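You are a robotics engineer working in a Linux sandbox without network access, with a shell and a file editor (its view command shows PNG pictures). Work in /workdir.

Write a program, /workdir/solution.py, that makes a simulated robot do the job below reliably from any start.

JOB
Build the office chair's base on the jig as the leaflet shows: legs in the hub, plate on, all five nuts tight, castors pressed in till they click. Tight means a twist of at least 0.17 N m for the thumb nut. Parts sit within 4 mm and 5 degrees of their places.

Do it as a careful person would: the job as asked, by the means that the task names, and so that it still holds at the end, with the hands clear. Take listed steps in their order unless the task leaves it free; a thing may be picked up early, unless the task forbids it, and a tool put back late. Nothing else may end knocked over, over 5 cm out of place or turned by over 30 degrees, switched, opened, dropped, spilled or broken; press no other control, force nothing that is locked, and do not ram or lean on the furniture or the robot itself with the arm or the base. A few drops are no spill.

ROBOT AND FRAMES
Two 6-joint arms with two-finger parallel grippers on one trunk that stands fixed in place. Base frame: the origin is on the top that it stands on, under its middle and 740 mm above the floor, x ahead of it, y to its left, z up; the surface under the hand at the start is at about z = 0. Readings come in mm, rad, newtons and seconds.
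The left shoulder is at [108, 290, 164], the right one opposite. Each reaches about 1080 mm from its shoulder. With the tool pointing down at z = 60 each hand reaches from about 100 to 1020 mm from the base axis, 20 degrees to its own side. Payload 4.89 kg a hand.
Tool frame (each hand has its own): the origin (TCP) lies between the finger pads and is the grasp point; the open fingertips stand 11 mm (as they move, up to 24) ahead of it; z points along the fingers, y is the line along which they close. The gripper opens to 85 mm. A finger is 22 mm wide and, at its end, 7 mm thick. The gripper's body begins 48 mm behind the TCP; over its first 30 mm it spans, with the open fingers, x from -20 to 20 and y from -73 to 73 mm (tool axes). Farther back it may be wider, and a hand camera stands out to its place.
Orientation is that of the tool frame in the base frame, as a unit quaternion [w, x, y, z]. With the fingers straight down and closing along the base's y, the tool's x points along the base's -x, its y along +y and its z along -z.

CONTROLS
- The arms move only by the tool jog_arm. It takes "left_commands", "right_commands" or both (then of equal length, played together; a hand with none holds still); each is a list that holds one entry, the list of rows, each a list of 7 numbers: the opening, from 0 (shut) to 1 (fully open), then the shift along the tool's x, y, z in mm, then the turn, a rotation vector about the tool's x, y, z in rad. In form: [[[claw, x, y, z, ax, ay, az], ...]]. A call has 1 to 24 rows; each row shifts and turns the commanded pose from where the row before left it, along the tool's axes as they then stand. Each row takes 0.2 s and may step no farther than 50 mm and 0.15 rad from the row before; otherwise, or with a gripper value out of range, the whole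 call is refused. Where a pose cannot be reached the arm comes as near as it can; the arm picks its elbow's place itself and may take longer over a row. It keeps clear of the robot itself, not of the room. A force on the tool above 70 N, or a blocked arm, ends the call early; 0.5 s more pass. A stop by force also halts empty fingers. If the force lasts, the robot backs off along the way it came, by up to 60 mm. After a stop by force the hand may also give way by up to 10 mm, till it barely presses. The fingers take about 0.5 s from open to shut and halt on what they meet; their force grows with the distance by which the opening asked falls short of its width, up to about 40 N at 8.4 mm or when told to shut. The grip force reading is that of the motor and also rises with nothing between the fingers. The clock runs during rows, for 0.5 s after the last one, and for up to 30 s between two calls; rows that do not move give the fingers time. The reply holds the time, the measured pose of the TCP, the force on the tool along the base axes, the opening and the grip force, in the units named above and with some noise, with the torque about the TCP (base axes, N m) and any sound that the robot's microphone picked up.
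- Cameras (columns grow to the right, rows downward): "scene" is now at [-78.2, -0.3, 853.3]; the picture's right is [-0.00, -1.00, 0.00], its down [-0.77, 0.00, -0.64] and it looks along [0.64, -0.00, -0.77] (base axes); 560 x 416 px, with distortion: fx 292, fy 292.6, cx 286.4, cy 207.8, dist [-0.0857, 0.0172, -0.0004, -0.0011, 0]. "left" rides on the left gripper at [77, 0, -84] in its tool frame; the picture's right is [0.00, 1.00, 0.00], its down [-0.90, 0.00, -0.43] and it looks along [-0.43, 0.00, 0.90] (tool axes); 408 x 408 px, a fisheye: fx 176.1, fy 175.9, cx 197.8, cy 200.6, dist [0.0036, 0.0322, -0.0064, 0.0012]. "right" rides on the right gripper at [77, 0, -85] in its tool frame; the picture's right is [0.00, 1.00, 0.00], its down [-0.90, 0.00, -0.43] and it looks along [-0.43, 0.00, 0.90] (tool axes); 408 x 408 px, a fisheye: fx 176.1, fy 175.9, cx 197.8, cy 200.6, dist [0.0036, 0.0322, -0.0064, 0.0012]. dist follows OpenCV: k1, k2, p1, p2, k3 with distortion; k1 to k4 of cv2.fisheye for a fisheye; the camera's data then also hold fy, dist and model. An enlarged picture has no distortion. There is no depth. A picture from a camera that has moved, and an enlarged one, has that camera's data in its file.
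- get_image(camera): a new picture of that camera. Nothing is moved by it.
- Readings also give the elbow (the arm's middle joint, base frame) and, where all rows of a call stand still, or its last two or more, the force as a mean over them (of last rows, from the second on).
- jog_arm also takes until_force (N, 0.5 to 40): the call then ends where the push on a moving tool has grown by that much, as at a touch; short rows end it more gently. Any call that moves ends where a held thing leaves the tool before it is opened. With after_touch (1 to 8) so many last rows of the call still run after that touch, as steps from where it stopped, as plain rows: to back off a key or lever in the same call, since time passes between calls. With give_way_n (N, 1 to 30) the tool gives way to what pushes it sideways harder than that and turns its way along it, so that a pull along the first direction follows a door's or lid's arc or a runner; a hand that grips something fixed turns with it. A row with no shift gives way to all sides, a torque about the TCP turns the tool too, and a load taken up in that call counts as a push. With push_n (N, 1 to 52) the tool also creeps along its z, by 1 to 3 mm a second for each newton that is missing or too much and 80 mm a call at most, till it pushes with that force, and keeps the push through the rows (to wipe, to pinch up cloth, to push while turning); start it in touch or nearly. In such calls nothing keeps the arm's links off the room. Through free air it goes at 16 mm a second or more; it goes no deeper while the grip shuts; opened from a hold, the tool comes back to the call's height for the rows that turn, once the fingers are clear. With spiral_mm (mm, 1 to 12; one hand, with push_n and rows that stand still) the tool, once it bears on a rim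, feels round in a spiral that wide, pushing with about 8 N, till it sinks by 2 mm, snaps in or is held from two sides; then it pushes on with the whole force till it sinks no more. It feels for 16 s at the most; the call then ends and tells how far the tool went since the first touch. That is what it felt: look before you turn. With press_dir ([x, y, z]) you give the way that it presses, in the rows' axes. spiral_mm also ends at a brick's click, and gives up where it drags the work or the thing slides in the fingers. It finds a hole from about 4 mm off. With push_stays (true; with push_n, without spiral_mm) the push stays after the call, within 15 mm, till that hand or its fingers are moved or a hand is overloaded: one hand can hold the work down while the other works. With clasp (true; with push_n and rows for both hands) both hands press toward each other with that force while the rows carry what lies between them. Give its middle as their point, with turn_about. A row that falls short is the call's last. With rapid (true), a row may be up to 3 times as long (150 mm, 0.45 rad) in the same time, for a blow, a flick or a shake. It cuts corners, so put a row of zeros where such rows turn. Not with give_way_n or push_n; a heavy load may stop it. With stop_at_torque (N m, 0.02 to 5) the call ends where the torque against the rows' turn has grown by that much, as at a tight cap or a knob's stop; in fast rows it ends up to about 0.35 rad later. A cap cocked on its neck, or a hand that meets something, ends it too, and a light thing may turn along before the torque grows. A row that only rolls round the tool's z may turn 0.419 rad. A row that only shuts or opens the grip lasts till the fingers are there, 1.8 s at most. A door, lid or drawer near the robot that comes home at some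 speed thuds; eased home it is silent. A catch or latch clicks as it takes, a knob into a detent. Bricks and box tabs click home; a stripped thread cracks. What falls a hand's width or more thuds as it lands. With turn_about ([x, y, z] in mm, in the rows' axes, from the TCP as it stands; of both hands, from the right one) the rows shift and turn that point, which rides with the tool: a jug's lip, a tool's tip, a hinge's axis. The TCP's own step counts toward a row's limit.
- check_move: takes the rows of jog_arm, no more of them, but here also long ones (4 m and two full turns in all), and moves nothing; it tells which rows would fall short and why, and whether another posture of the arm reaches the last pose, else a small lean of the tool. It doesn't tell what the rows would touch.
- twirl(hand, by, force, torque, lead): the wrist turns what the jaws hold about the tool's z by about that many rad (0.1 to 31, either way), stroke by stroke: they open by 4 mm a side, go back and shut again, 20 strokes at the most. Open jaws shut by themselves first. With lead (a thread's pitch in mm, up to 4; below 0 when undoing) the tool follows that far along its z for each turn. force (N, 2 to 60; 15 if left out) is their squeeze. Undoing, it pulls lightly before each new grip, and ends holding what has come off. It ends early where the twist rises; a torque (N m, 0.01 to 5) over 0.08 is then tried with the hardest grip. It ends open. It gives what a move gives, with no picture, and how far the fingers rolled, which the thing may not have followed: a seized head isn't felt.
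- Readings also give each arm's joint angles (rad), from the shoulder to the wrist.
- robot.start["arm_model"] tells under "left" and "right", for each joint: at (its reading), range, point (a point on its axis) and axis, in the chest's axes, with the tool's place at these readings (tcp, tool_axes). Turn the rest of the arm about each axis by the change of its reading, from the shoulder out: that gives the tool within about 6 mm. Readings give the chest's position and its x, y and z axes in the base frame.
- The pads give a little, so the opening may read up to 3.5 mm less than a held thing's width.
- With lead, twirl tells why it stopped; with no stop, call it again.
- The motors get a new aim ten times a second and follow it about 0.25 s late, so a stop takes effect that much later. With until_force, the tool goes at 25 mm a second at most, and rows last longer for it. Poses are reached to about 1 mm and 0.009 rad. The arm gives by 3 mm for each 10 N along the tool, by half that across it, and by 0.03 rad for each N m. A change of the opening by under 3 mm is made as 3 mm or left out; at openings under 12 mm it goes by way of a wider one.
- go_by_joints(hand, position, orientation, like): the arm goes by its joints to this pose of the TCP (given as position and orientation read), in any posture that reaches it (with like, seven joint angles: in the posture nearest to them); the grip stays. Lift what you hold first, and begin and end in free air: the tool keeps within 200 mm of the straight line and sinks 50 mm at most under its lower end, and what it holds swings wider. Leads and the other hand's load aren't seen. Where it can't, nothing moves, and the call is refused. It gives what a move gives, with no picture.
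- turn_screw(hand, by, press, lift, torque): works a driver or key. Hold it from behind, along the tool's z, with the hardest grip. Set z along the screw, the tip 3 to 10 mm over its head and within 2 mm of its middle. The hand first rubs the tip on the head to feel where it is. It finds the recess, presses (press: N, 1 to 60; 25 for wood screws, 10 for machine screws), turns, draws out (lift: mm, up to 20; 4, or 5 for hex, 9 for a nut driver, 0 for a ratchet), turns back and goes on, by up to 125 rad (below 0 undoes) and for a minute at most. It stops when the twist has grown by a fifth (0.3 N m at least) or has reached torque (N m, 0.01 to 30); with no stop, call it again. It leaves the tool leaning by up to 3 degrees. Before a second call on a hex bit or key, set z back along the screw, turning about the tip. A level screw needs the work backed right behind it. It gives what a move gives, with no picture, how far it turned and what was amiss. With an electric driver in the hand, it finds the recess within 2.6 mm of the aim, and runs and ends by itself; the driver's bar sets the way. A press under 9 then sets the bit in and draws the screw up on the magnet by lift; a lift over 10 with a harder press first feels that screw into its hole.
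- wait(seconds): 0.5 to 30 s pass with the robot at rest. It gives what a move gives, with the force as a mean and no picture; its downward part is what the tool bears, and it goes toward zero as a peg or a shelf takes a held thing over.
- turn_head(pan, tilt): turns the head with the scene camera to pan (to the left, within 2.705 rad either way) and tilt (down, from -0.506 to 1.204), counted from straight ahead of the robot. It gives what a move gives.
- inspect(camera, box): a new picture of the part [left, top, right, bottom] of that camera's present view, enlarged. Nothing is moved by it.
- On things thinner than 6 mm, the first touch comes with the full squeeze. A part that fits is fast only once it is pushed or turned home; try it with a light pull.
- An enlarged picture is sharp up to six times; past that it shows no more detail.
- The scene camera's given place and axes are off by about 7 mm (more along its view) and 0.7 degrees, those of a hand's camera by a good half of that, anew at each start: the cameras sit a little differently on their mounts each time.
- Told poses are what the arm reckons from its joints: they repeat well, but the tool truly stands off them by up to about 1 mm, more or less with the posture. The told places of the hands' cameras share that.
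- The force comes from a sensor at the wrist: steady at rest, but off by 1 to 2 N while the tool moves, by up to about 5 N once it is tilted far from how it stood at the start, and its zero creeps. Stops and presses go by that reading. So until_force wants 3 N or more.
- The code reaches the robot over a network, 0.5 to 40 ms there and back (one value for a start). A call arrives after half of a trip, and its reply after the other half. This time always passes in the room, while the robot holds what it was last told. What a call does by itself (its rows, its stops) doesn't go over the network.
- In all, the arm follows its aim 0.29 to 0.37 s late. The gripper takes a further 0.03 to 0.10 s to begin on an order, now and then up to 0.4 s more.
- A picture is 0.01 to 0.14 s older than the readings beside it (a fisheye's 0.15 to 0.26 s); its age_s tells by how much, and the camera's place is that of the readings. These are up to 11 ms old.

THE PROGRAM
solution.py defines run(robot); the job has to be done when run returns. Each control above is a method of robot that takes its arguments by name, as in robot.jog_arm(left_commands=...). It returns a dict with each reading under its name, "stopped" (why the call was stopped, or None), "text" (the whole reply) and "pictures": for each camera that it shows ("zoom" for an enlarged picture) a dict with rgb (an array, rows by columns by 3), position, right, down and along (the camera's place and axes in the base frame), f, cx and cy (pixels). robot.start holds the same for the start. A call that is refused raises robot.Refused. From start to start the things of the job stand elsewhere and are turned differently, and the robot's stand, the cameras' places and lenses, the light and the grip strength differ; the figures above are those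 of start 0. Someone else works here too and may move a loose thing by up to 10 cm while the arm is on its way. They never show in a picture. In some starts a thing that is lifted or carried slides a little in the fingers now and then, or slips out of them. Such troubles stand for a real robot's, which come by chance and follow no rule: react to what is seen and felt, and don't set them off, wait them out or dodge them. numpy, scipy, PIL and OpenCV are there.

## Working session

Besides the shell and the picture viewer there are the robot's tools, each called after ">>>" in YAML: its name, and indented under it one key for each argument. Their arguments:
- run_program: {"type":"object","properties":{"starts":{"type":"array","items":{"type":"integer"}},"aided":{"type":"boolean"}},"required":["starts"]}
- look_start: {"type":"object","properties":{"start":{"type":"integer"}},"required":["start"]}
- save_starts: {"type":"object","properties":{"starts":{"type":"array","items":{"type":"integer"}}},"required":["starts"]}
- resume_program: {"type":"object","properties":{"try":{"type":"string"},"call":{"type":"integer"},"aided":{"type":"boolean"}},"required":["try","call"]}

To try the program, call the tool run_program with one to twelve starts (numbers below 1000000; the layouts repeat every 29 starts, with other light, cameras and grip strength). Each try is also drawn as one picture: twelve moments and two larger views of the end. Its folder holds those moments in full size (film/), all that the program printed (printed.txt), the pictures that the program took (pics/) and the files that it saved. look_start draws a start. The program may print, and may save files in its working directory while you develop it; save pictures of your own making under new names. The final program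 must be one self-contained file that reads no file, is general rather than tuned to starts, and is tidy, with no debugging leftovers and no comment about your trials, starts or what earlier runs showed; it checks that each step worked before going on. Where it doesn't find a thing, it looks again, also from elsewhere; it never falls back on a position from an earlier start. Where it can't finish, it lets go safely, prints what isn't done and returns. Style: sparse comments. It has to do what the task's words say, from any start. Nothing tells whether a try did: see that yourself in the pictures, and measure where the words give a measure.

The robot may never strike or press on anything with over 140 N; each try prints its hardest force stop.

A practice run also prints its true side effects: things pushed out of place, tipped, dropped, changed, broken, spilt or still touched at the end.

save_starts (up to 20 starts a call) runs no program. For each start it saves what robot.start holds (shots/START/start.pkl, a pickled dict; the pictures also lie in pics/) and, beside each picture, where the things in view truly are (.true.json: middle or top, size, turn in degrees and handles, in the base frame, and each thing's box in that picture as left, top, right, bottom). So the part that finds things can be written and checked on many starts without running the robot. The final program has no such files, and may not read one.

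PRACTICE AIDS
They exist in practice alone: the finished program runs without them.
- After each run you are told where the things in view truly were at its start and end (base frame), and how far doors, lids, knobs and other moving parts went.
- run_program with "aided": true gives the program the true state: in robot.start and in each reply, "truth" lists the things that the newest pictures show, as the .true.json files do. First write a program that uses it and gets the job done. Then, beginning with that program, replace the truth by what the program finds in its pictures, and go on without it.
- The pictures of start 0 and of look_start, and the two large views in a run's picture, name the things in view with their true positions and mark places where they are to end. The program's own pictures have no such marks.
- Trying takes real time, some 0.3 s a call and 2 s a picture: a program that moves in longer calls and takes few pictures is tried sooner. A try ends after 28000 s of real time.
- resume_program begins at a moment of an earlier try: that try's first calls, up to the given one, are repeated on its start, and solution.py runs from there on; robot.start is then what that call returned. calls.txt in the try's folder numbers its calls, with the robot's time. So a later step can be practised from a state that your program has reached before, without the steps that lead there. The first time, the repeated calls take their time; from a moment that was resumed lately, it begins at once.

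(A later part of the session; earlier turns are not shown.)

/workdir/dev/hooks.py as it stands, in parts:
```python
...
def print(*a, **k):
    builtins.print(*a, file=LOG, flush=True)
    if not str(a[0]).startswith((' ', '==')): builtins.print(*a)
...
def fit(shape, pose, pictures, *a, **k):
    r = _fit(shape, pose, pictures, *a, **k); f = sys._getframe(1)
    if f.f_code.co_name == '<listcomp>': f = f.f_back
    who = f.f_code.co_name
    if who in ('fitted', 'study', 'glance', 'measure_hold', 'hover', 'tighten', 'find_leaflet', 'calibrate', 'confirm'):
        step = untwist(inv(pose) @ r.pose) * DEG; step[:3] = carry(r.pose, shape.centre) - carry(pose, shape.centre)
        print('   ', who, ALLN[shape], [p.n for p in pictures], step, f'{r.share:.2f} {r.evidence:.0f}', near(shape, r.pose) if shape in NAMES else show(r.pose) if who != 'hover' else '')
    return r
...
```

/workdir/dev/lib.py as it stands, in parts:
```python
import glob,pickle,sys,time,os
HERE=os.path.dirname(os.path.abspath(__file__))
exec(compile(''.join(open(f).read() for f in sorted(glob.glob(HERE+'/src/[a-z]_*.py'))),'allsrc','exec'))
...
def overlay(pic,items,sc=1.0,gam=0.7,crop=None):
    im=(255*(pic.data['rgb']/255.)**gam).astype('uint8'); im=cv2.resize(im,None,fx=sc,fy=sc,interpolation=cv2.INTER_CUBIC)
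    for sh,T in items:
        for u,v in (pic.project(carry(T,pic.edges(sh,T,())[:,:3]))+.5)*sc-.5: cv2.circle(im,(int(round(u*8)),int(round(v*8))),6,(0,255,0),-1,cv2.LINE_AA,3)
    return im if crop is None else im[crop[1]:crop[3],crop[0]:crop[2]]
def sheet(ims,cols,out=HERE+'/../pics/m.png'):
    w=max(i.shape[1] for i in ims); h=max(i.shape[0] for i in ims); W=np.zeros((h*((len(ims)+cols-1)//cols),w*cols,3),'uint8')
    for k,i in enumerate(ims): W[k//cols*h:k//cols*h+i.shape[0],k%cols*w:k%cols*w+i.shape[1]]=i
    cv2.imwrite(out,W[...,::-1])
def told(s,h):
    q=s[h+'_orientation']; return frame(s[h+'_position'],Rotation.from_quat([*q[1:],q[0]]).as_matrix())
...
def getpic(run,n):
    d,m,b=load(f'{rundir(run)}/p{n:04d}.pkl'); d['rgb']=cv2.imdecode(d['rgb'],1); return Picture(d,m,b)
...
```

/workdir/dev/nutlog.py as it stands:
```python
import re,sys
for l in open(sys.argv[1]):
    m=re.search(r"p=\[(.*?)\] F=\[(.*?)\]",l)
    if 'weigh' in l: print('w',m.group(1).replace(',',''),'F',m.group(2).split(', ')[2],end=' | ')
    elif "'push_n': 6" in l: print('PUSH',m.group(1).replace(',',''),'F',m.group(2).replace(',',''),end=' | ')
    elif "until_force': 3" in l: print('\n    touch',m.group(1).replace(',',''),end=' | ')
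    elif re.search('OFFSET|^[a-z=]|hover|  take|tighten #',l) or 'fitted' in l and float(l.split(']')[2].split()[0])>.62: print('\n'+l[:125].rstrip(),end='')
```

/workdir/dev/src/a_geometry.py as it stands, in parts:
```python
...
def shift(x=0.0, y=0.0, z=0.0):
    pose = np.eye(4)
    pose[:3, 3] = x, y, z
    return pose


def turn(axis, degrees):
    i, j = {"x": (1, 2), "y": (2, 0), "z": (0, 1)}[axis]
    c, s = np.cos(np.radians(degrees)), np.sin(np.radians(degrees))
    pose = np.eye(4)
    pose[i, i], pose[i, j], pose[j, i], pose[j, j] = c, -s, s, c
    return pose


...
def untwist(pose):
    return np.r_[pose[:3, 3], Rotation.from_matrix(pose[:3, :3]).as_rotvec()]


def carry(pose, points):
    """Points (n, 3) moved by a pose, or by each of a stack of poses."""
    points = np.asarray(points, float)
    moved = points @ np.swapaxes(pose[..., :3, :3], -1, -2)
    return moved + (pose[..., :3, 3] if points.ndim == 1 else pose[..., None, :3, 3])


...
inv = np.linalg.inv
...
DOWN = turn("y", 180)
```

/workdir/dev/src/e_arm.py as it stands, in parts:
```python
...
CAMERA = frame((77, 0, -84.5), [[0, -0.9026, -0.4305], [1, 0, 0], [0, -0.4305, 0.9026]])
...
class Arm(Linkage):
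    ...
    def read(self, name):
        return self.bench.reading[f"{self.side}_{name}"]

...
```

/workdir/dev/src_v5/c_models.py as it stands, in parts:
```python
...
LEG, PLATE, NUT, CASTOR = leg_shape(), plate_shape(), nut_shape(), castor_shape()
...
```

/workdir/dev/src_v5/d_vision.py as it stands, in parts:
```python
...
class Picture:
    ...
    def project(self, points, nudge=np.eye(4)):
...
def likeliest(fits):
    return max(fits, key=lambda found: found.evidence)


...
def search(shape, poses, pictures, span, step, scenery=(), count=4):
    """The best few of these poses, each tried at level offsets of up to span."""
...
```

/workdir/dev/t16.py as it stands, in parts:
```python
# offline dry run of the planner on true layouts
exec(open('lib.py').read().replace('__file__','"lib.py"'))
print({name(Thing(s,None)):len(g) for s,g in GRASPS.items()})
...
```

>>> resume_program:
  try: "029_start14"
  call: 207
  aided: true

```text
start 14: the program ran to its end; ended at 3206 s after 1133 calls; force stops 0; side effects: none; picture: runs/032_start14/film.png
truly, at the start (base frame, mm): base leg middle [790.0, -356.0, 17.0], turned 90.0 degrees; base leg middle [710.0, -356.0, 17.0], turned 90.0 degrees; base leg middle [630.0, -356.0, 17.0], turned 90.0 degrees; base leg middle [550.0, -356.0, 17.0], turned 90.0 degrees; base leg middle [470.0, -356.0, 17.0], turned 90.0 degrees; clamp plate middle [786.0, 571.0, 9.0], turned -134.0 degrees; twin-wheel castor middle [595.0, 479.0, 24.0], turned 46.0 degrees; thumb nut middle [646.0, 311.0, 11.0], turned -66.0 degrees; twin-wheel castor middle [792.0, 439.0, 24.0], turned 47.0 degrees; thumb nut middle [738.0, 323.0, 11.0], turned 158.0 degrees; twin-wheel castor middle [516.0, 287.0, 24.0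], turned -60.0 degrees; thumb nut middle [492.0, 516.0, 11.0], turned 84.0 degrees; twin-wheel castor middle [608.0, 590.0, 24.0], turned 10.0 degrees; thumb nut middle [395.0, 515.0, 11.0], turned 91.0 degrees; twin-wheel castor middle [337.0, 387.0, 24.0], turned 142.0 degrees; thumb nut middle [436.0, 435.0, 11.0], turned 24.0 degrees
truly, at the end (base frame, mm): base leg middle [541.0, -47.0, 51.0], turned -143.0 degrees; base leg middle [713.0, 191.0, 51.0], turned 72.0 degrees; base leg middle [713.0, -101.0, 51.0], turned -72.0 degrees; base leg middle [540.0, 135.0, 51.0], turned 144.0 degrees; base leg middle [819.0, 45.0, 51.0], turned 0.0 degrees; clamp plate middle [665.0, 45.0, 71.0], turned 162.0 degrees; twin-wheel castor middle [444.0, 204.0, 102.0], turned 144.0 degrees; thumb nut middle [711.0, 79.0, 76.0], turned 2.0 degrees; twin-wheel castor middle [447.0, -117.0, 102.0], turned -143.0 degrees; thumb nut middle [647.0, 99.0, 76.0], turned -74.0 degrees; twin-wheel castor middle [750.0, 304.0, 102.0], turned 72.0 degrees; thumb nut middle [608.0, 45.0, 76.0], turned -30.0 degrees; twin-wheel castor middle [937.0, 44.0, 102.0], turned 0.0 degrees; thumb nut middle [647.0, -9.0, 76.0], turned 54.0 degrees; twin-wheel castor middle [750.0, -214.0, 102.0], turned -72.0 degrees; thumb nut middle [711.0, 11.0, 76.0], turned -148.0 degrees
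thumb nut 3: the left arm was stopped: stopped in row 10 (left hand): the held thing left the tool; the commanded pose is now the measured one
thumb nut 4: the thumb nut does not catch the thread
thumb nut 5: the thumb nut does not catch the thread
castor 4: the castor does not show clearly in the fingers
castor 4: the castor does not lie in its seat
castor 4: the castor does not show clearly in the fingers
The base is built.
```

```bash
cd /workdir/dev; sed '/== castor 1/,$d' ../runs/032_start14/log.txt > /tmp/l.txt; python3 nutlog.py /tmp/l.txt | grep -v "fitted\|hover\|take" | head -50; echo; sed -n '/== castor 1/,$p' ../runs/032_start14/log.txt | grep -v "recognise\|study\|look_at\|push_n': [1-5][0-9]} .*\[\]$\|weigh\|fitted\|hover\|width\|'push_n': 2}" | sed "s/jog_arm //; s/\['stopped in row \([0-9]*\) (.* hand): TOUCH'\]/T\1/; s/ g \[.* to / to /" | cut -c1-170 | head -70
```

```text
== thumb nut 1 call 207 t=418.9 real 0 missing [0, 0, 0, 0]
    OFFSET [1.7 4.1 0. ]w 714.0 82.6 108.5 F -1.1 | 
    touch 714.0 82.4 102.5 | PUSH 714.2 82.3 102.6 F -2.1 0.8 7.5 | w 714.3 82.2 106.3 F -0.9 | w 714.8 83.3 108.2 F -1.9 | 
    touch 714.9 83.1 102.5 | PUSH 716.3 82.4 102.5 F 0.4 -1.3 6.6 | w 715.6 83.0 106.0 F -1.5 | w 714.9 84.7 108.6 F -1.1 | 
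    touch 714.7 84.4 102.5 | PUSH 715.7 84.1 102.7 F 0.4 -0.2 4.8 | w 715.0 83.8 105.8 F -0.8 | w 713.5 84.4 108.8 F -0.8 | 
    touch 713.6 84.6 102.7 | PUSH 714.1 84.7 102.7 F 1.4 0.3 7.6 | w 712.9 84.2 106.3 F -0.9 | w 712.5 83.1 108.7 F -1.1 | 
    touch 712.6 83.3 102.7 | PUSH 713.5 83.4 102.6 F -2.3 1.4 7.9 | w 713.1 82.7 106.4 F -0.9 | w 712.5 81.3 107.9 F -1.0 | 
    touch 712.3 81.5 102.6 | PUSH 713.7 81.4 102.5 F -1.3 0.1 7.6 | w 712.7 81.1 106.2 F -1.6 | w 714.9 81.4 107.6 F -1.3 | 
    touch 715.2 81.4 102.4 | PUSH 715.8 81.5 102.8 F 1.5 -1.3 5.4 | w 715.4 81.2 106.3 F -0.5 | w 717.2 83.0 108.9 F -1.1 | 
    touch 717.3 82.7 102.5 | PUSH 717.8 82.7 102.5 F 1.4 -0.8 5.1 | w 717.7 82.8 106.5 F -1.3 | w 716.3 84.9 107.9 F -1.4 | 
    touch 716.4 84.4 102.7 | PUSH 717.1 84.3 102.8 F 1.0 -1.1 4.5 | w 716.9 84.9 105.8 F -0.8 | w 715.1 85.5 109.0 F -1.1 | 
    touch 714.8 85.6 102.6 | PUSH 716.0 85.1 102.5 F 0.4 -1.3 7.0 | w 715.2 85.4 105.8 F -1.7 | w 712.9 86.1 108.5 F -1.1 | 
    touch 712.7 86.2 102.5 | PUSH 713.7 85.9 102.7 F 0.8 0.1 7.5 | w 713.1 86.4 105.9 F -0.9 | w 711.1 85.0 109.1 F -1.1 | 
    touch 711.2 84.9 102.6 | PUSH 712.4 84.2 102.7 F 1.0 -1.7 6.9 | w 711.2 84.5 106.2 F -1.3 | w 710.7 82.3 108.7 F -1.4 | 
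    touch 710.4 82.5 102.8 | PUSH 711.4 82.4 102.6 F 0.7 -0.7 4.3 | w 711.2 82.4 106.1 F -1.2 | w 710.7 81.0 108.6 F -1.2 | 
    touch 710.5 81.1 102.6 | PUSH 711.1 78.8 102.1 F -3.4 -4.8 5.1 | w 711.2 78.8 102.1 F -9.0 | 
  tighten #309
== thumb nut 2 call 319 t=734.2 real 244 missing [0, 0, 0, 0]
    OFFSET [ 1.1 -4.4  0. ]w 608.6 41.1 108.7 F 0.5 | 
    touch 608.6 41.4 104.3 | PUSH 609.8 40.5 104.5 F -2.3 0.8 5.3 | w 608.9 41.2 108.1 F -0.8 | w 610.3 40.4 108.9 F -0.4 | 
    touch 610.4 40.4 104.1 | PUSH 611.5 40.2 104.4 F -1.7 -1.4 6.3 | w 611.2 40.5 108.8 F 0.2 | w 609.4 42.9 108.5 F -0.9 | 
    touch 609.3 43.0 104.1 | PUSH 609.6 41.9 104.3 F -1.7 0.9 6.1 | w 609.7 42.7 107.9 F -0.6 | w 607.6 42.8 109.4 F -0.9 | 
    touch 607.4 42.5 104.3 | PUSH 607.9 41.8 104.1 F -2.3 0.9 6.0 | w 607.8 42.9 108.9 F -0.6 | w 606.2 40.9 108.1 F -0.3 | 
    touch 606.0 40.8 104.3 | PUSH 606.8 40.3 104.1 F -2.3 0.6 5.4 | w 606.9 40.2 108.1 F -0.6 | w 607.1 40.4 109.9 F -0.9 | 
    touch 607.1 39.3 104.4 | PUSH 607.3 39.0 104.4 F -1.8 0.3 6.2 | w 607.2 40.0 108.5 F -0.6 | w 609.6 39.4 108.4 F -0.7 | 
    touch 610.0 39.6 104.2 | PUSH 609.9 38.7 104.3 F -1.8 0.0 6.1 | w 609.8 38.8 108.4 F -0.8 | w 611.7 41.3 109.0 F -1.2 | 
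    touch 611.5 41.3 104.3 | PUSH 612.1 40.6 104.3 F -1.0 -2.0 6.4 | w 611.8 40.9 108.1 F -0.9 | w 611.5 43.0 109.0 F -0.4 | 
    touch 611.4 42.9 104.4 | PUSH 612.1 42.7 104.1 F -1.8 0.0 5.5 | w 611.9 43.3 108.8 F -1.2 | w 609.4 44.0 108.3 F -0.8 | 
    touch 608.6 44.9 103.5 | PUSH 609.0 44.4 103.4 F -1.0 0.1 4.2 | w 609.0 44.3 103.5 F -16.4 | 
  tighten #396
== thumb nut 3 call 406 t=1014.7 real 476 missing [0, 0, 0, 0]
thumb nut 3: the left arm was stopped: stopped in row 10 (left hand): the held thing left the tool; the commanded pose is now
    OFFSET [4. 2. 0.]w 715.8 14.5 108.9 F 0.1 | 
    touch 715.9 14.3 103.4 | PUSH 716.9 13.9 103.3 F -1.2 0.3 6.2 | w 715.5 14.4 107.0 F -1.0 | w 718.1 13.7 109.1 F -0.7 | 
    touch 718.4 13.8 103.2 | PUSH 718.9 13.1 103.3 F 1.4 -0.8 5.6 | w 718.5 13.3 106.6 F -0.8 | w 716.5 15.4 109.5 F -1.3 | 
    touch 716.6 15.6 103.2 | PUSH 717.4 14.9 103.5 F 1.1 -1.4 5.2 | w 717.1 15.0 107.1 F -1.3 | w 714.6 15.8 108.6 F -1.3 | 
    touch 714.8 15.9 103.5 | PUSH 715.3 15.6 103.4 F 1.2 -1.2 5.4 | w 715.0 15.8 106.7 F -0.5 | w 713.2 13.3 108.8 F -1.0 | 
    touch 713.3 13.4 103.5 | PUSH 711.8 11.2 102.6 F -9.4 -4.6 6.2 | w 711.8 11.1 102.6 F -7.4 | 
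  tighten #469
== thumb nut 4 call 479 t=1270.0 real 666 missing [0, 0, 0, 0]
    OFFSET [-3.1  3.3  0. ]w 648.9 111.0 116.0 F -0.3 | 
    touch 649.1 111.0 108.9 | PUSH 652.2 109.6 108.9 F -1.2 -0.1 6.4 | w 651.5 109.5 113.8 F -1.0 | w 650.5 111.1 115.1 F -0.6 | 
    touch 650.5 110.9 108.8 | PUSH 653.7 108.9 108.7 F -0.8 -0.8 6.0 | w 652.4 108.4 112.5 F -1.1 | w 650.6 113.0 116.3 F -0.4 | PUSH 654.5 112.6 102.8 F 1.3 2.7 5.8 | w 654.0 112.5 106.8 F -1.4 | w 646.4 112.0 116.9 F -1.1 | 
    touch 646.4 112.1 108.6 | PUSH 650.1 110.3 108.8 F -1.2 1.3 5.6 | w 649.6 110.0 112.8 F -1.2 | w 646.7 111.1 116.5 F -0.7 | 
    touch 647.1 111.2 108.8 | PUSH 649.5 109.3 108.7 F -1.2 -0.9 6.0 | w 649.4 109.5 113.5 F -1.4 | w 647.7 109.5 115.2 F -0.2 | 
    touch 648.1 109.4 108.7 | PUSH 650.8 107.9 108.6 F -2.3 0.2 6.4 | w 650.2 107.9 112.8 F -0.7 | w 649.7 109.8 116.4 F -0.2 | 
    touch 650.0 109.6 108.9 | PUSH 653.3 107.8 108.9 F -0.6 -1.0 4.8 | w 652.3 108.0 113.8 F -1.1 | w 651.8 111.6 115.9 F -0.6 | 
    touch 651.8 111.6 108.8 | PUSH 654.9 109.2 109.0 F -1.3 -0.6 4.5 | w 654.8 109.4 113.5 F -1.0 | w 651.6 113.6 115.1 F -0.5 | 
    touch 651.6 113.8 108.0 | PUSH 655.1 112.3 103.0 F -2.0 2.1 6.3 | w 654.4 112.6 107.2 F -1.5 | w 649.0 113.5 116.8 F -1.0 | 

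== castor 1 call 1024 t=2494.1 real 1586 missing [0, 0, 0, 0]
  make_room #1024 cost 23.1
  slide_leaflet #1024 
  take #1024 left leaflet at [305.2  32.8 131.6] 
    #1031 t=2514.2 {'until_force': 8} p=[248.0, 33.3, 268.0] F=[-0.7, -0.9, 0.9] w=2.8 g=31.9 T1
    find_leaflet leaflet [1037, 1041] [ 4.5  2.3  0.1 -0.  -0.2  0.2] 0.62 20 [399.6  -3.2   0.4] ypr [ 0.3 -0.2 -0. ]
  take #1047 left castor at [614.2 612.5  25.3] cost 4.1 w 57 to seat [917.7  45.1  82.7] ypr [0.1 0.  0. ]
    glance castor [1049] [ 0.   0.2  0.3 -0.  -0.1 -0.3] 0.55 23 | est-true [-0.8 -1.3  1.6] yaw 14.0 tilt 90
    glance castor [1049] [-0.   0.   0.3 -0.2  0.2 -0.2] 0.54 22 | est-true [-0.8 -1.4  1.6] yaw 14.0 tilt 90
  swivel #1051 
   -> False F [0.0, 0.1, -0.6] T [0.02, 0.02, 0.01]
  insert #1052 
    #1058 t=2574.7 {'until_force': 5} p=[937.5, 52.6, 119.1] F=[-0.7, -2.8, -0.6] w=57.4 g=36.7 T13
   -> depth [-1.1 -0.7  3.5  0.   0.3 -0.1]
    glance castor [1061] [ 0.  -0.3 -0.2 -0.2 -0.4  0. ] 0.82 86 | est-true [-1.2 -0.9  1.9] yaw 0.0 tilt 0
  take #1061 left castor at [936.8  44.1 104.9] cost 16.1 w 57 to table [916.8  44.   85.9] ypr [0.1 0.  0. ]
    glance castor [1063] [ 0.   0.   0.  -0.1 -0.  -0. ] 0.81 85 | est-true [-1.2 -0.9  1.9] yaw 0.0 tilt 0
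  press_home #1065 
    #1067 t=2587.1 {'push_n': 16} p=[937.6, 51.5, 117.5] F=[-2.9, -1.4, 15.3] w=57.4 g=36.9 ['heard: snap']
== castor 2 call 1070 t=2592.0 real 1659 missing [0, 0, 0, 0]
  take #1081 left castor at [336.2 386.6  25.6] cost 5.5 w 57 to seat [ 743.2 -196.    82.7] ypr [18.1  0.   0. ]
    glance castor [1083] [ 0.4  0.2 -0.1  0.1 -0.1 -0.2] 0.86 77 | est-true [-0.3 -0.3  1.5] yaw 142.0 tilt 90
  swivel #1085 
   -> False F [-1.0, -1.9, -0.6] T [0.1, -0.02, -0.02]
  insert #1086 
    #1092 t=2647.5 {'until_force': 5} p=[760.6, -183.5, 120.1] F=[-1.8, -1.8, 1.8] w=56.7 g=35.6 T12
   -> depth [-0.4 -0.4  4.2 -0.2  0.2 -0. ]
  take #1103 right castor at [ 762.7 -189.9  103.5] cost 0.0 w 48.0 to seat [ 743.2 -196.    82.7] ypr [-71.9   0.    0. ]
    glance castor [1106] [-0.4  0.7 -0.1 -0.   0.   0.1] 0.70 42 | est-true [-0.7  0.7  0.4] yaw 18.0 tilt 0
  swivel #1108 
   -> True F [0.1, -0.6, 0.4] T [0.07, 0.07, -0.02]
    glance castor [1112] [ 0.3  0.2  0.8 -0.   0.5  0. ] 0.86 69 | est-true [-0.4  0.2  1.1] yaw -72.0 tilt 0
  take #1112 right castor at [ 749.6 -212.8  104.1] cost 0.0 w 48.0 to table [ 743.4 -193.8   85.1] ypr [-71.9   0.    0. ]
    glance castor [1114] [ 0.   0.2 -0.1 -0.1  0.1  0.2] 0.87 71 | est-true [-0.3  0.4  1. ] yaw -72.0 tilt 0
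  press_home #1116 
    #1119 t=2711.6 {'push_n': 20} p=[747.5, -205.9, 126.3] F=[-4.1, -0.7, 20.2] w=48.0 g=36.3 ['heard: snap']
== castor 3 call 1122 t=2716.4 real 1769 missing [0, 0, 0, 1]
  take #1134 left castor at [515.6 286.2  25.8] cost 6.7 w 57 to seat [742.4 285.5  82.7] ypr [-17.9   0.    0. ]
    glance castor [1136] [ 0.  -0.6 -0.2  0.1 -0.1 -0.1] 0.89 102 | est-true [-0.3 -1.4  1.6] yaw -60.0 tilt 90
  swivel #1138 
   -> False F [-0.2, -0.1, 2.3] T [-0.01, -0.01, -0.01]
  insert #1139 
    #1144 t=2771.7 {'until_force': 5} p=[765.4, 288.9, 117.3] F=[-1.2, -3.2, -0.9] w=57.4 g=36.5 T12
   -> depth [ 0.4  0.1  3.4 -0.   0.1  0.3]
  take #1153 left castor at [762.  278.8 105.3] cost 0.0 w 48.0 to seat [742.4 285.5  82.7] ypr [72.1  0.   0. ]
    glance castor [1155] [-0.1  0.3 -0.1 -0.   0.1  0. ] 0.77 53 | est-true [-1.1 -0.9  2.1] yaw -17.0 tilt 0
  swivel #1157 
   -> True F [-0.4, -0.3, -0.6] T [0.06, -0.01, -0.01]
    glance castor [1161] [-0.1 -0.9  0.4  0.   1.  -0. ] 0.83 61 | est-true [-0.1 -1.2  2.1] yaw 72.0 tilt 0
  take #1161 left castor at [748.9 302.8 105.1] cost 0.0 w 48.0 to table [742.7 283.7  86.1] ypr [72.1  0.   0. ]
    glance castor [1163] [-0.2  0.1  0.   0.   0.1 -0.2] 0.80 58 | est-true [-0.4 -1.1  2.1] yaw 72.0 tilt 0
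  press_home #1165 
    #1171 t=2827.3 {'push_n': 32} p=[747.1, 294.7, 127.1] F=[-4.8, -1.2, 31.5] w=48.0 g=37.0 ['heard: snap']
== castor 4 call 1174 t=2832.2 real 1889 missing [0, 0, 0, 1]
  take #1181 left castor at [791.7 438.4  25.4] cost 11.0 w 53.5 to seat [ 460.1 -104.5   82.7] ypr [-83.9   0.    0. ]
    glance castor [1183] [ 0.4  0.3  0.2 -0.3  0.1 -0.1] 0.93 98 | est-true [ 0.1 -0.4  1.6] yaw 47.0 tilt 90
  swivel #1185 
   -> False F [-0.4, -0.1, -1.5] T [0.12, 0.01, -0.03]
  insert #1186 
castor 4: the castor does not show clearly in the fingers
  lay_down #1192 
    #1195 t=2886.5 {'until_force': 4} p=[528.8, -231.3, 67.7] F=[0.3, -1.4, 0.0] w=47.7 g=35.1 T15
  take #1205 right castor at [ 518.6 -254.7   24.2] cost 3.6 w 57 to seat [ 460.1 -104.5   82.7] ypr [-143.9    0.     0. ]
    glance castor [1207] [-0.6 -0.   0.1 -0.  -0.2 -0.2] 0.92 88 | est-true [-1.1  0.3  0.3] yaw 177.0 tilt 90
  swivel #1209 
   -> False F [0.6, 0.6, 1.7] T [-0.33, 0.13, -0.18]
  insert #1210 
    #1216 t=2932.7 {'until_force': 5} p=[460.8, -140.9, 146.8] F=[-1.0, -1.6, 1.2] w=55.2 g=35.9 T5
    #1217 t=2938.8 {'push_n': 10, 'spiral_mm': 4} p=[463.6, -146.8, 136.0] F=[-1.8, -2.4, 0.8] w=54.9 g=35.2 ['the right tool went since the first touch: [2.8, -5.6, -10.
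    #1223 t=2948.4 {'until_force': 5} p=[456.2, -135.3, 149.0] F=[-0.4, -0.3, -0.7] w=49.3 g=35.6 T5
```

```bash
cd /workdir/dev; L=../runs/032_start14/log.txt; sed -n '/== thumb nut 4/,/== castor 1/p' $L | grep "fitted\|  take\|^thumb\|OFFSET\|lay_down\|width" | cut -c1-150 | head -36; echo; sed -n '/== castor 4/,/== castor 5/p' $L | grep "fitted\|  take\|^castor\|lay_down\|width\|spiral\|recognise\|glance" | sed "s/jog_arm //" | cut -c1-190 | head -40
```

```text
  take #484 left thumb nut at [738.2 323.2  13.2] cost 0.9 w 24 g [-2.8 -6.9 35.4] ypr [-112.5   20.  -180. ] to seat [646.8  99.1  70.3] ypr [168.1  
   -> width 24.5
    fitted nut [493] [ 0.1 -0.6 -0.3  0.3  0.4 -2.8] 0.57 4 | est-true [0.  0.1 1.1] yaw 95.0 tilt 3
    fitted nut [493] [ 0.3  0.2  2.3 11.2 -4.6  1.7] 0.52 -14 | est-true [-2.1 -2.7 -0.6] yaw 95.0 tilt 3
    fitted nut [493] [ 3.3  4.3  4.3  1.5  1.3 -0.8] 0.67 -12 | est-true [-4.9 -7.  -5. ] yaw 95.0 tilt 3
    fitted nut [493] [ 1.2  1.9  3.3 -2.6  1.2 -2.8] 0.86 11 | est-true [-3.1 -3.9 -2.2] yaw 95.0 tilt 3
    fitted nut [493] [ 3.4  3.6  3.4 -1.9  4.4 -1.2] 0.42 -19 | est-true [ -8.4 -13.3  -9.9] yaw 95.0 tilt 3
    fitted nut [495] [ 0.   0.   0.2 -0.4 -0.7 -0.4] 0.87 19 | est-true [-2.7 -4.1 -2.2] yaw 97.0 tilt 2
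    OFFSET [-3.1  3.3  0. ]
thumb nut 4: the thumb nut does not catch the thread
  lay_down #598 
  take #611 right thumb nut at [ 514.3 -224.4    9.4] cost 0.3 w 24 g [-0.  -0.  31.7] ypr [ 67.5   0.  180. ] to seat [646.8  99.1  70.3] ypr [-176.9
   -> width 24.5
    fitted nut [619] [-0.3 -0.9 -0.1 -0.1  0.4 -0.3] 0.77 11 | est-true [-0.7 -0.4 -1.3] yaw 115.0 tilt 3
    OFFSET [3.5 2.8 0. ]
  take #725 left castor at [594.7 477.6  25.3] cost 1.0 w 57 g [20.  8. 29.] ypr [ 90. -90.   0.] to table [621.9 576.9  24. ] ypr [ 0.  0. 90.]
   -> width 57.4
    fitted castor [734] [-0.6  0.1 -0.8  1.2 -0.1 -0.2] 0.43 -7 | est-true [-1.2  0.4 -0.6] yaw -2.0 tilt 98
    fitted castor [734] [ 0.1 -1.9  0.6 -1.1 -0.7  0.4] 0.45 -2 | est-true [-0.5  4.2  0.5] yaw -2.0 tilt 98
    fitted castor [734] [-0.3 -0.8  0.6  1.7 -1.6  0.3] 0.77 58 | est-true [-0.9 -0.5  2.2] yaw -2.0 tilt 98
    fitted castor [734] [-0.3  0.8  0.   0.8 -1.4 -1.3] 0.50 8 | est-true [-0.9 -4.9  4. ] yaw -2.0 tilt 98
    fitted castor [734] [-0.4  2.1 -3.  -2.3 -1.4  0.4] 0.76 51 | est-true [-1.  -0.7  2.3] yaw -2.0 tilt 98
    fitted castor [737] [ 0.1  0.2 -1.9  0.4 -0.   0.3] 0.31 -28 | est-true [-0.9  0.7 -3.2] yaw -2.0 tilt 102
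    fitted castor [737] [ 0.4 -0.9  4.8  4.7 -1.5  0.3] 0.90 63 | est-true [-0.5 -1.   1.8] yaw -2.0 tilt 102
    fitted castor [737] [ 0.3  1.1 -2.   0.9 -1.5  0.3] 0.90 71 | est-true [-0.6 -1.   2. ] yaw -2.0 tilt 102
    fitted castor [737] [ 0.4 -3.4  4.1 -3.1 -1.5  0.2] 0.90 59 | est-true [-0.6 -0.9  1.8] yaw -2.0 tilt 102
    fitted castor [737] [ 0.1  2.9 -1.3  6.8 -1.8 -0.5] 0.83 54 | est-true [-0.7 -1.9  2. ] yaw -2.0 tilt 102
    fitted castor [740] [-0.3  1.6 -0.8  1.   0.3 -0.4] 0.28 -31 | est-true [-0.9  2.7 -1.7] yaw -2.0 tilt 104
    fitted castor [740] [-0.1  0.7 -0.3  3.5 -0.6  0.1] 0.55 15 | est-true [-0.3 -4.8 -2.3] yaw -2.0 tilt 104
    fitted castor [740] [ 0.9 -2.5  1.3 -5.1 -1.3  2.1] 0.92 68 | est-true [0.2 0.1 1.9] yaw -2.0 tilt 104
    fitted castor [740] [ 0.5 -0.5  3.3  2.6 -0.5  1.8] 0.80 51 | est-true [ 0.  -1.   0.7] yaw -2.0 tilt 104
    fitted castor [740] [ 0.4  1.  -2.8  2.1 -1.7  0.8] 0.88 63 | est-true [ 0.  -0.2  1.8] yaw -2.0 tilt 104
  take #748 left thumb nut at [522.  490.2  12.7] cost 4.4 w 24 g [17.8  0.  27.5] ypr [  0.  55. 180.] to seat [647.   -9.9  70.3] ypr [-122.9    0. 
   -> width 22.9
    fitted nut [758] [ 0.8 -0.3  1.   0.  -0.2 -0.3] 0.53 2 | est-true [-0.1 -1.1 -0.5] yaw -145.0 tilt 3
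    fitted nut [758] [-0.6 -0.4  0.2  1.1 -0.2 -0.3] 0.82 19 | est-true [-4.7 -6.1  0.3] yaw -145.0 tilt 3

    recognise castor [1178] -> [638.8 595.1  25.1] ypr [21.   0.1 90. ] 0.81 63 | est-true [-3.7 -1.5  1. ] yaw 13.0 tilt 90 1.9s
    recognise castor [1179, 1181] -> [764.1 436.6  25.4] ypr [47.2 -0.  90.1] 0.84 159 | est-true [-0.3 -0.6  1.4] yaw 47.0 tilt 90 3.4s
  take #1181 left castor at [791.7 438.4  25.4] cost 11.0 w 53.5 g [15.2 34.8 43.3] ypr [-125.5  -45.2 -134.8] to seat [ 460.1 -104.5   82.7] ypr [-83.9   0.    0. ]
    glance castor [1183] [ 0.4  0.3  0.2 -0.3  0.1 -0.1] 0.93 98 | est-true [ 0.1 -0.4  1.6] yaw 47.0 tilt 90
   -> width 53.3
    fitted castor [1190] [-1.6 -0.5  1.4 -0.2 -0.6 -0.2] 0.29 -35 | est-true [3.7 5.6 3.9] yaw -77.0 tilt 6
    fitted castor [1190] [ 0.8 -0.3  1.6 -0.7 -1.2  1.2] 0.40 -13 | est-true [-3.8 -0.8 -5.5] yaw -77.0 tilt 6
    fitted castor [1190] [-0.9  0.3  1.8 -2.4 -1.1  0.5] 0.44 -4 | est-true [ -4.7  -3.2 -10.5] yaw -77.0 tilt 6
    fitted castor [1190] [-1.2 -0.8  0.8 -3.1  0.6  0.4] 0.40 -11 | est-true [-1.6  1.2 -2.8] yaw -77.0 tilt 6
    fitted castor [1190] [1.6 1.2 0.8 1.4 0.8 2.3] 0.39 -19 | est-true [ -6.4  -4.7 -15. ] yaw -77.0 tilt 6
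    fitted castor [1192] [ 0.5  0.7  1.2 -0.4 -0.5  0.4] 0.38 -19 | est-true [-4.5 -2.4 -9.5] yaw -80.0 tilt 6
    fitted castor [1192] [-0.3 -2.4 -0.4 -1.6 -3.   1.3] 0.48 4 | est-true [-1.5 -0.4 -2.3] yaw -80.0 tilt 6
    fitted castor [1192] [ 0.7  0.7  2.2 -0.9 -1.2  0.8] 0.39 -19 | est-true [-4.3 -2.4 -8.5] yaw -80.0 tilt 6
    fitted castor [1192] [ 0.6 -1.3 -0.4  1.  -1.   0.5] 0.35 -24 | est-true [-22.5  -6.4 -12.6] yaw -80.0 tilt 6
    fitted castor [1192] [-0.1  0.4  2.  -1.6  0.9  1.7] 0.37 -20 | est-true [-17.4  -4.7 -10.8] yaw -80.0 tilt 6
castor 4: the castor does not show clearly in the fingers
  lay_down #1192 
    recognise castor [1203, 1205] -> [ 537.6 -274.7   24.2] ypr [177.   -0.5  90.6] 0.84 166 | est-true [-0.4  0.3  0.2] yaw 177.0 tilt 90 3.7s
  take #1205 right castor at [ 518.6 -254.7   24.2] cost 3.6 w 57 g [20.   5.7 34.7] ypr [ 90.  45. 180.] to seat [ 460.1 -104.5   82.7] ypr [-143.9    0.     0. ]
    glance castor [1207] [-0.6 -0.   0.1 -0.  -0.2 -0.2] 0.92 88 | est-true [-1.1  0.3  0.3] yaw 177.0 tilt 90
   -> width 57.4
    fitted castor [1212] [ 0.4 -0.2  0.7  0.5  0.4 -0.9] 0.29 -27 | est-true [ 17.9 -23.2   1. ] yaw -137.0 tilt 15
    fitted castor [1212] [ 0.6  0.4 -0.5 -1.2 -0.3  2.2] 0.72 44 | est-true [ 1.9 -0.3 -0.2] yaw -137.0 tilt 15
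    fitted castor [1212] [ 0.4 -0.7 -0.8  1.8 -1.5  4.1] 0.71 44 | est-true [ 2.2 -2.   2. ] yaw -137.0 tilt 15
    fitted castor [1212] [-0.2  0.7 -0.1 -1.  -0.7  0.4] 0.55 18 | est-true [ 4.5 -4.6  2.5] yaw -137.0 tilt 15
    fitted castor [1212] [ 0.  -0.2  1.1 -0.4 -1.1  2.4] 0.59 20 | est-true [-0.7  2.  -3. ] yaw -137.0 tilt 15
    fitted castor [1214] [-0.2  0.4 -0.1  0.2  0.8  1.1] 0.70 46 | est-true [1.6 0.1 0.7] yaw -139.0 tilt 2
    #1217 t=2938.8 {'push_n': 10, 'spiral_mm': 4} p=[463.6, -146.8, 136.0] F=[-1.8, -2.4, 0.8] w=54.9 g=35.2 ['the right tool went since the first touch: [2.8, -5.6, -10.8]', 'stopped in row
    fitted castor [1218] [-0.6  0.7 -0.5  1.4 -0.6 -0.5] 0.43 -7 | est-true [ 1.4 -2.9 -5.7] yaw -142.0 tilt 21
    fitted castor [1218] [ 2.3 -2.8  0.6  0.9 -0.2 -0.2] 0.60 25 | est-true [-0.6  1.1 -0.1] yaw -142.0 tilt 21
    fitted castor [1218] [-1.5  0.8 -0.3  0.5  1.2  3.1] 0.86 85 | est-true [ 0.2 -2.3  0.3] yaw -142.0 tilt 21
    fitted castor [1218] [ 1.  -2.8 -1.1  2.7  0.8  2.6] 0.75 59 | est-true [ 0.1 -2.1  0.8] yaw -142.0 tilt 21
    fitted castor [1218] [ 0.4 -2.   2.2 -3.   1.2  2.4] 0.80 69 | est-true [ 0.1 -2.   0.1] yaw -142.0 tilt 21
    fitted castor [1221] [ 0.1  0.5 -0.2 -0.1  0.1 -0.2] 0.85 85 | est-true [ 0.3 -1.5  0.8] yaw -144.0 tilt 2
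    #1224 t=2954.9 {'push_n': 10, 'spiral_mm': 4} p=[455.6, -135.8, 121.1] F=[-0.9, -1.2, 1.4] w=49.3 g=34.6 ['the right tool went since the first touch: [-0.8, 0.0, -26.1]', 'stopped in row
    glance castor [1227] [ 0.5 -0.3  0.2 -0.6  0.7  0.3] 0.22 -51 | est-true [ 18.6 -13.7  80.9] yaw -86.0 tilt 44
    glance castor [1227] [ 0.2 -0.2 -0.  -2.3 -0.7 -0.6] 0.22 -53 | est-true [ 18.2 -13.6  80.6] yaw -86.0 tilt 44
castor 4: the castor does not lie in its seat
    recognise castor [1233, 1235] -> [423.  -70.6  18.4] ypr [-87.3  41.5   4. ] 0.77 119 | est-true [-1.  -1.2  1.4] yaw -86.0 tilt 44 6.8s
  take #1235 left castor at [423.  -98.2  19.4] cost 7.4 w 53.5 g [ 8.1 21.  46.9] ypr [ -90.    0. -135.] to seat [ 460.1 -104.5   82.7] ypr [-143.9    0.     0. ]
```

```bash
cd /workdir/dev; cat > t32.py <<'E'
exec(open('lib.py').read().replace('__file__','"lib.py"'))
ims=[]
for run,n,c in (((32,14),493,None),((32,14),619,None),((31,14),304,None)):
    p=getpic(run,n); tool=p.told@inv(CAMERA)
    best=likeliest(fit(NUT,P,[p],(3,3,3,3,3,8),(3,1.5,.8)) for P in search(NUT,[tool@shift(0,0,z)@turn('y',t)@DOWN@shift(z=-15)@turn('z',a) for z in (13,17,21) for t in (0,20,-20) for a in (0,15,30)],[p],0,1.5))
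    print(n,best.share,untwist(inv(tool)@best.pose)[:3],p.data['rgb'].shape)
    h,w=p.data['rgb'].shape[:2]; u,v=p.project(carry(best.pose,NUT.centre)); sc=3.0; r=int(62*sc)
    cr=[int(u*sc)-r,int(v*sc)-r,int(u*sc)+r,int(v*sc)+r]; cr=[max(0,x) for x in cr]
    ims+=[overlay(p,[],sc,crop=cr),overlay(p,[(NUT,best.pose)],sc,crop=cr)]
sheet(ims[::2]+ims[1::2],3)
E
python3 t32.py
```

```text
493 0.7256131172180176 [ 5.48 -0.03 34.8 ] (408, 408, 3)
619 0.9725394248962402 [-0.68  0.65 32.21] (408, 408, 3)
304 0.9493682384490967 [-2.44 -0.09 34.43] (408, 408, 3)
```

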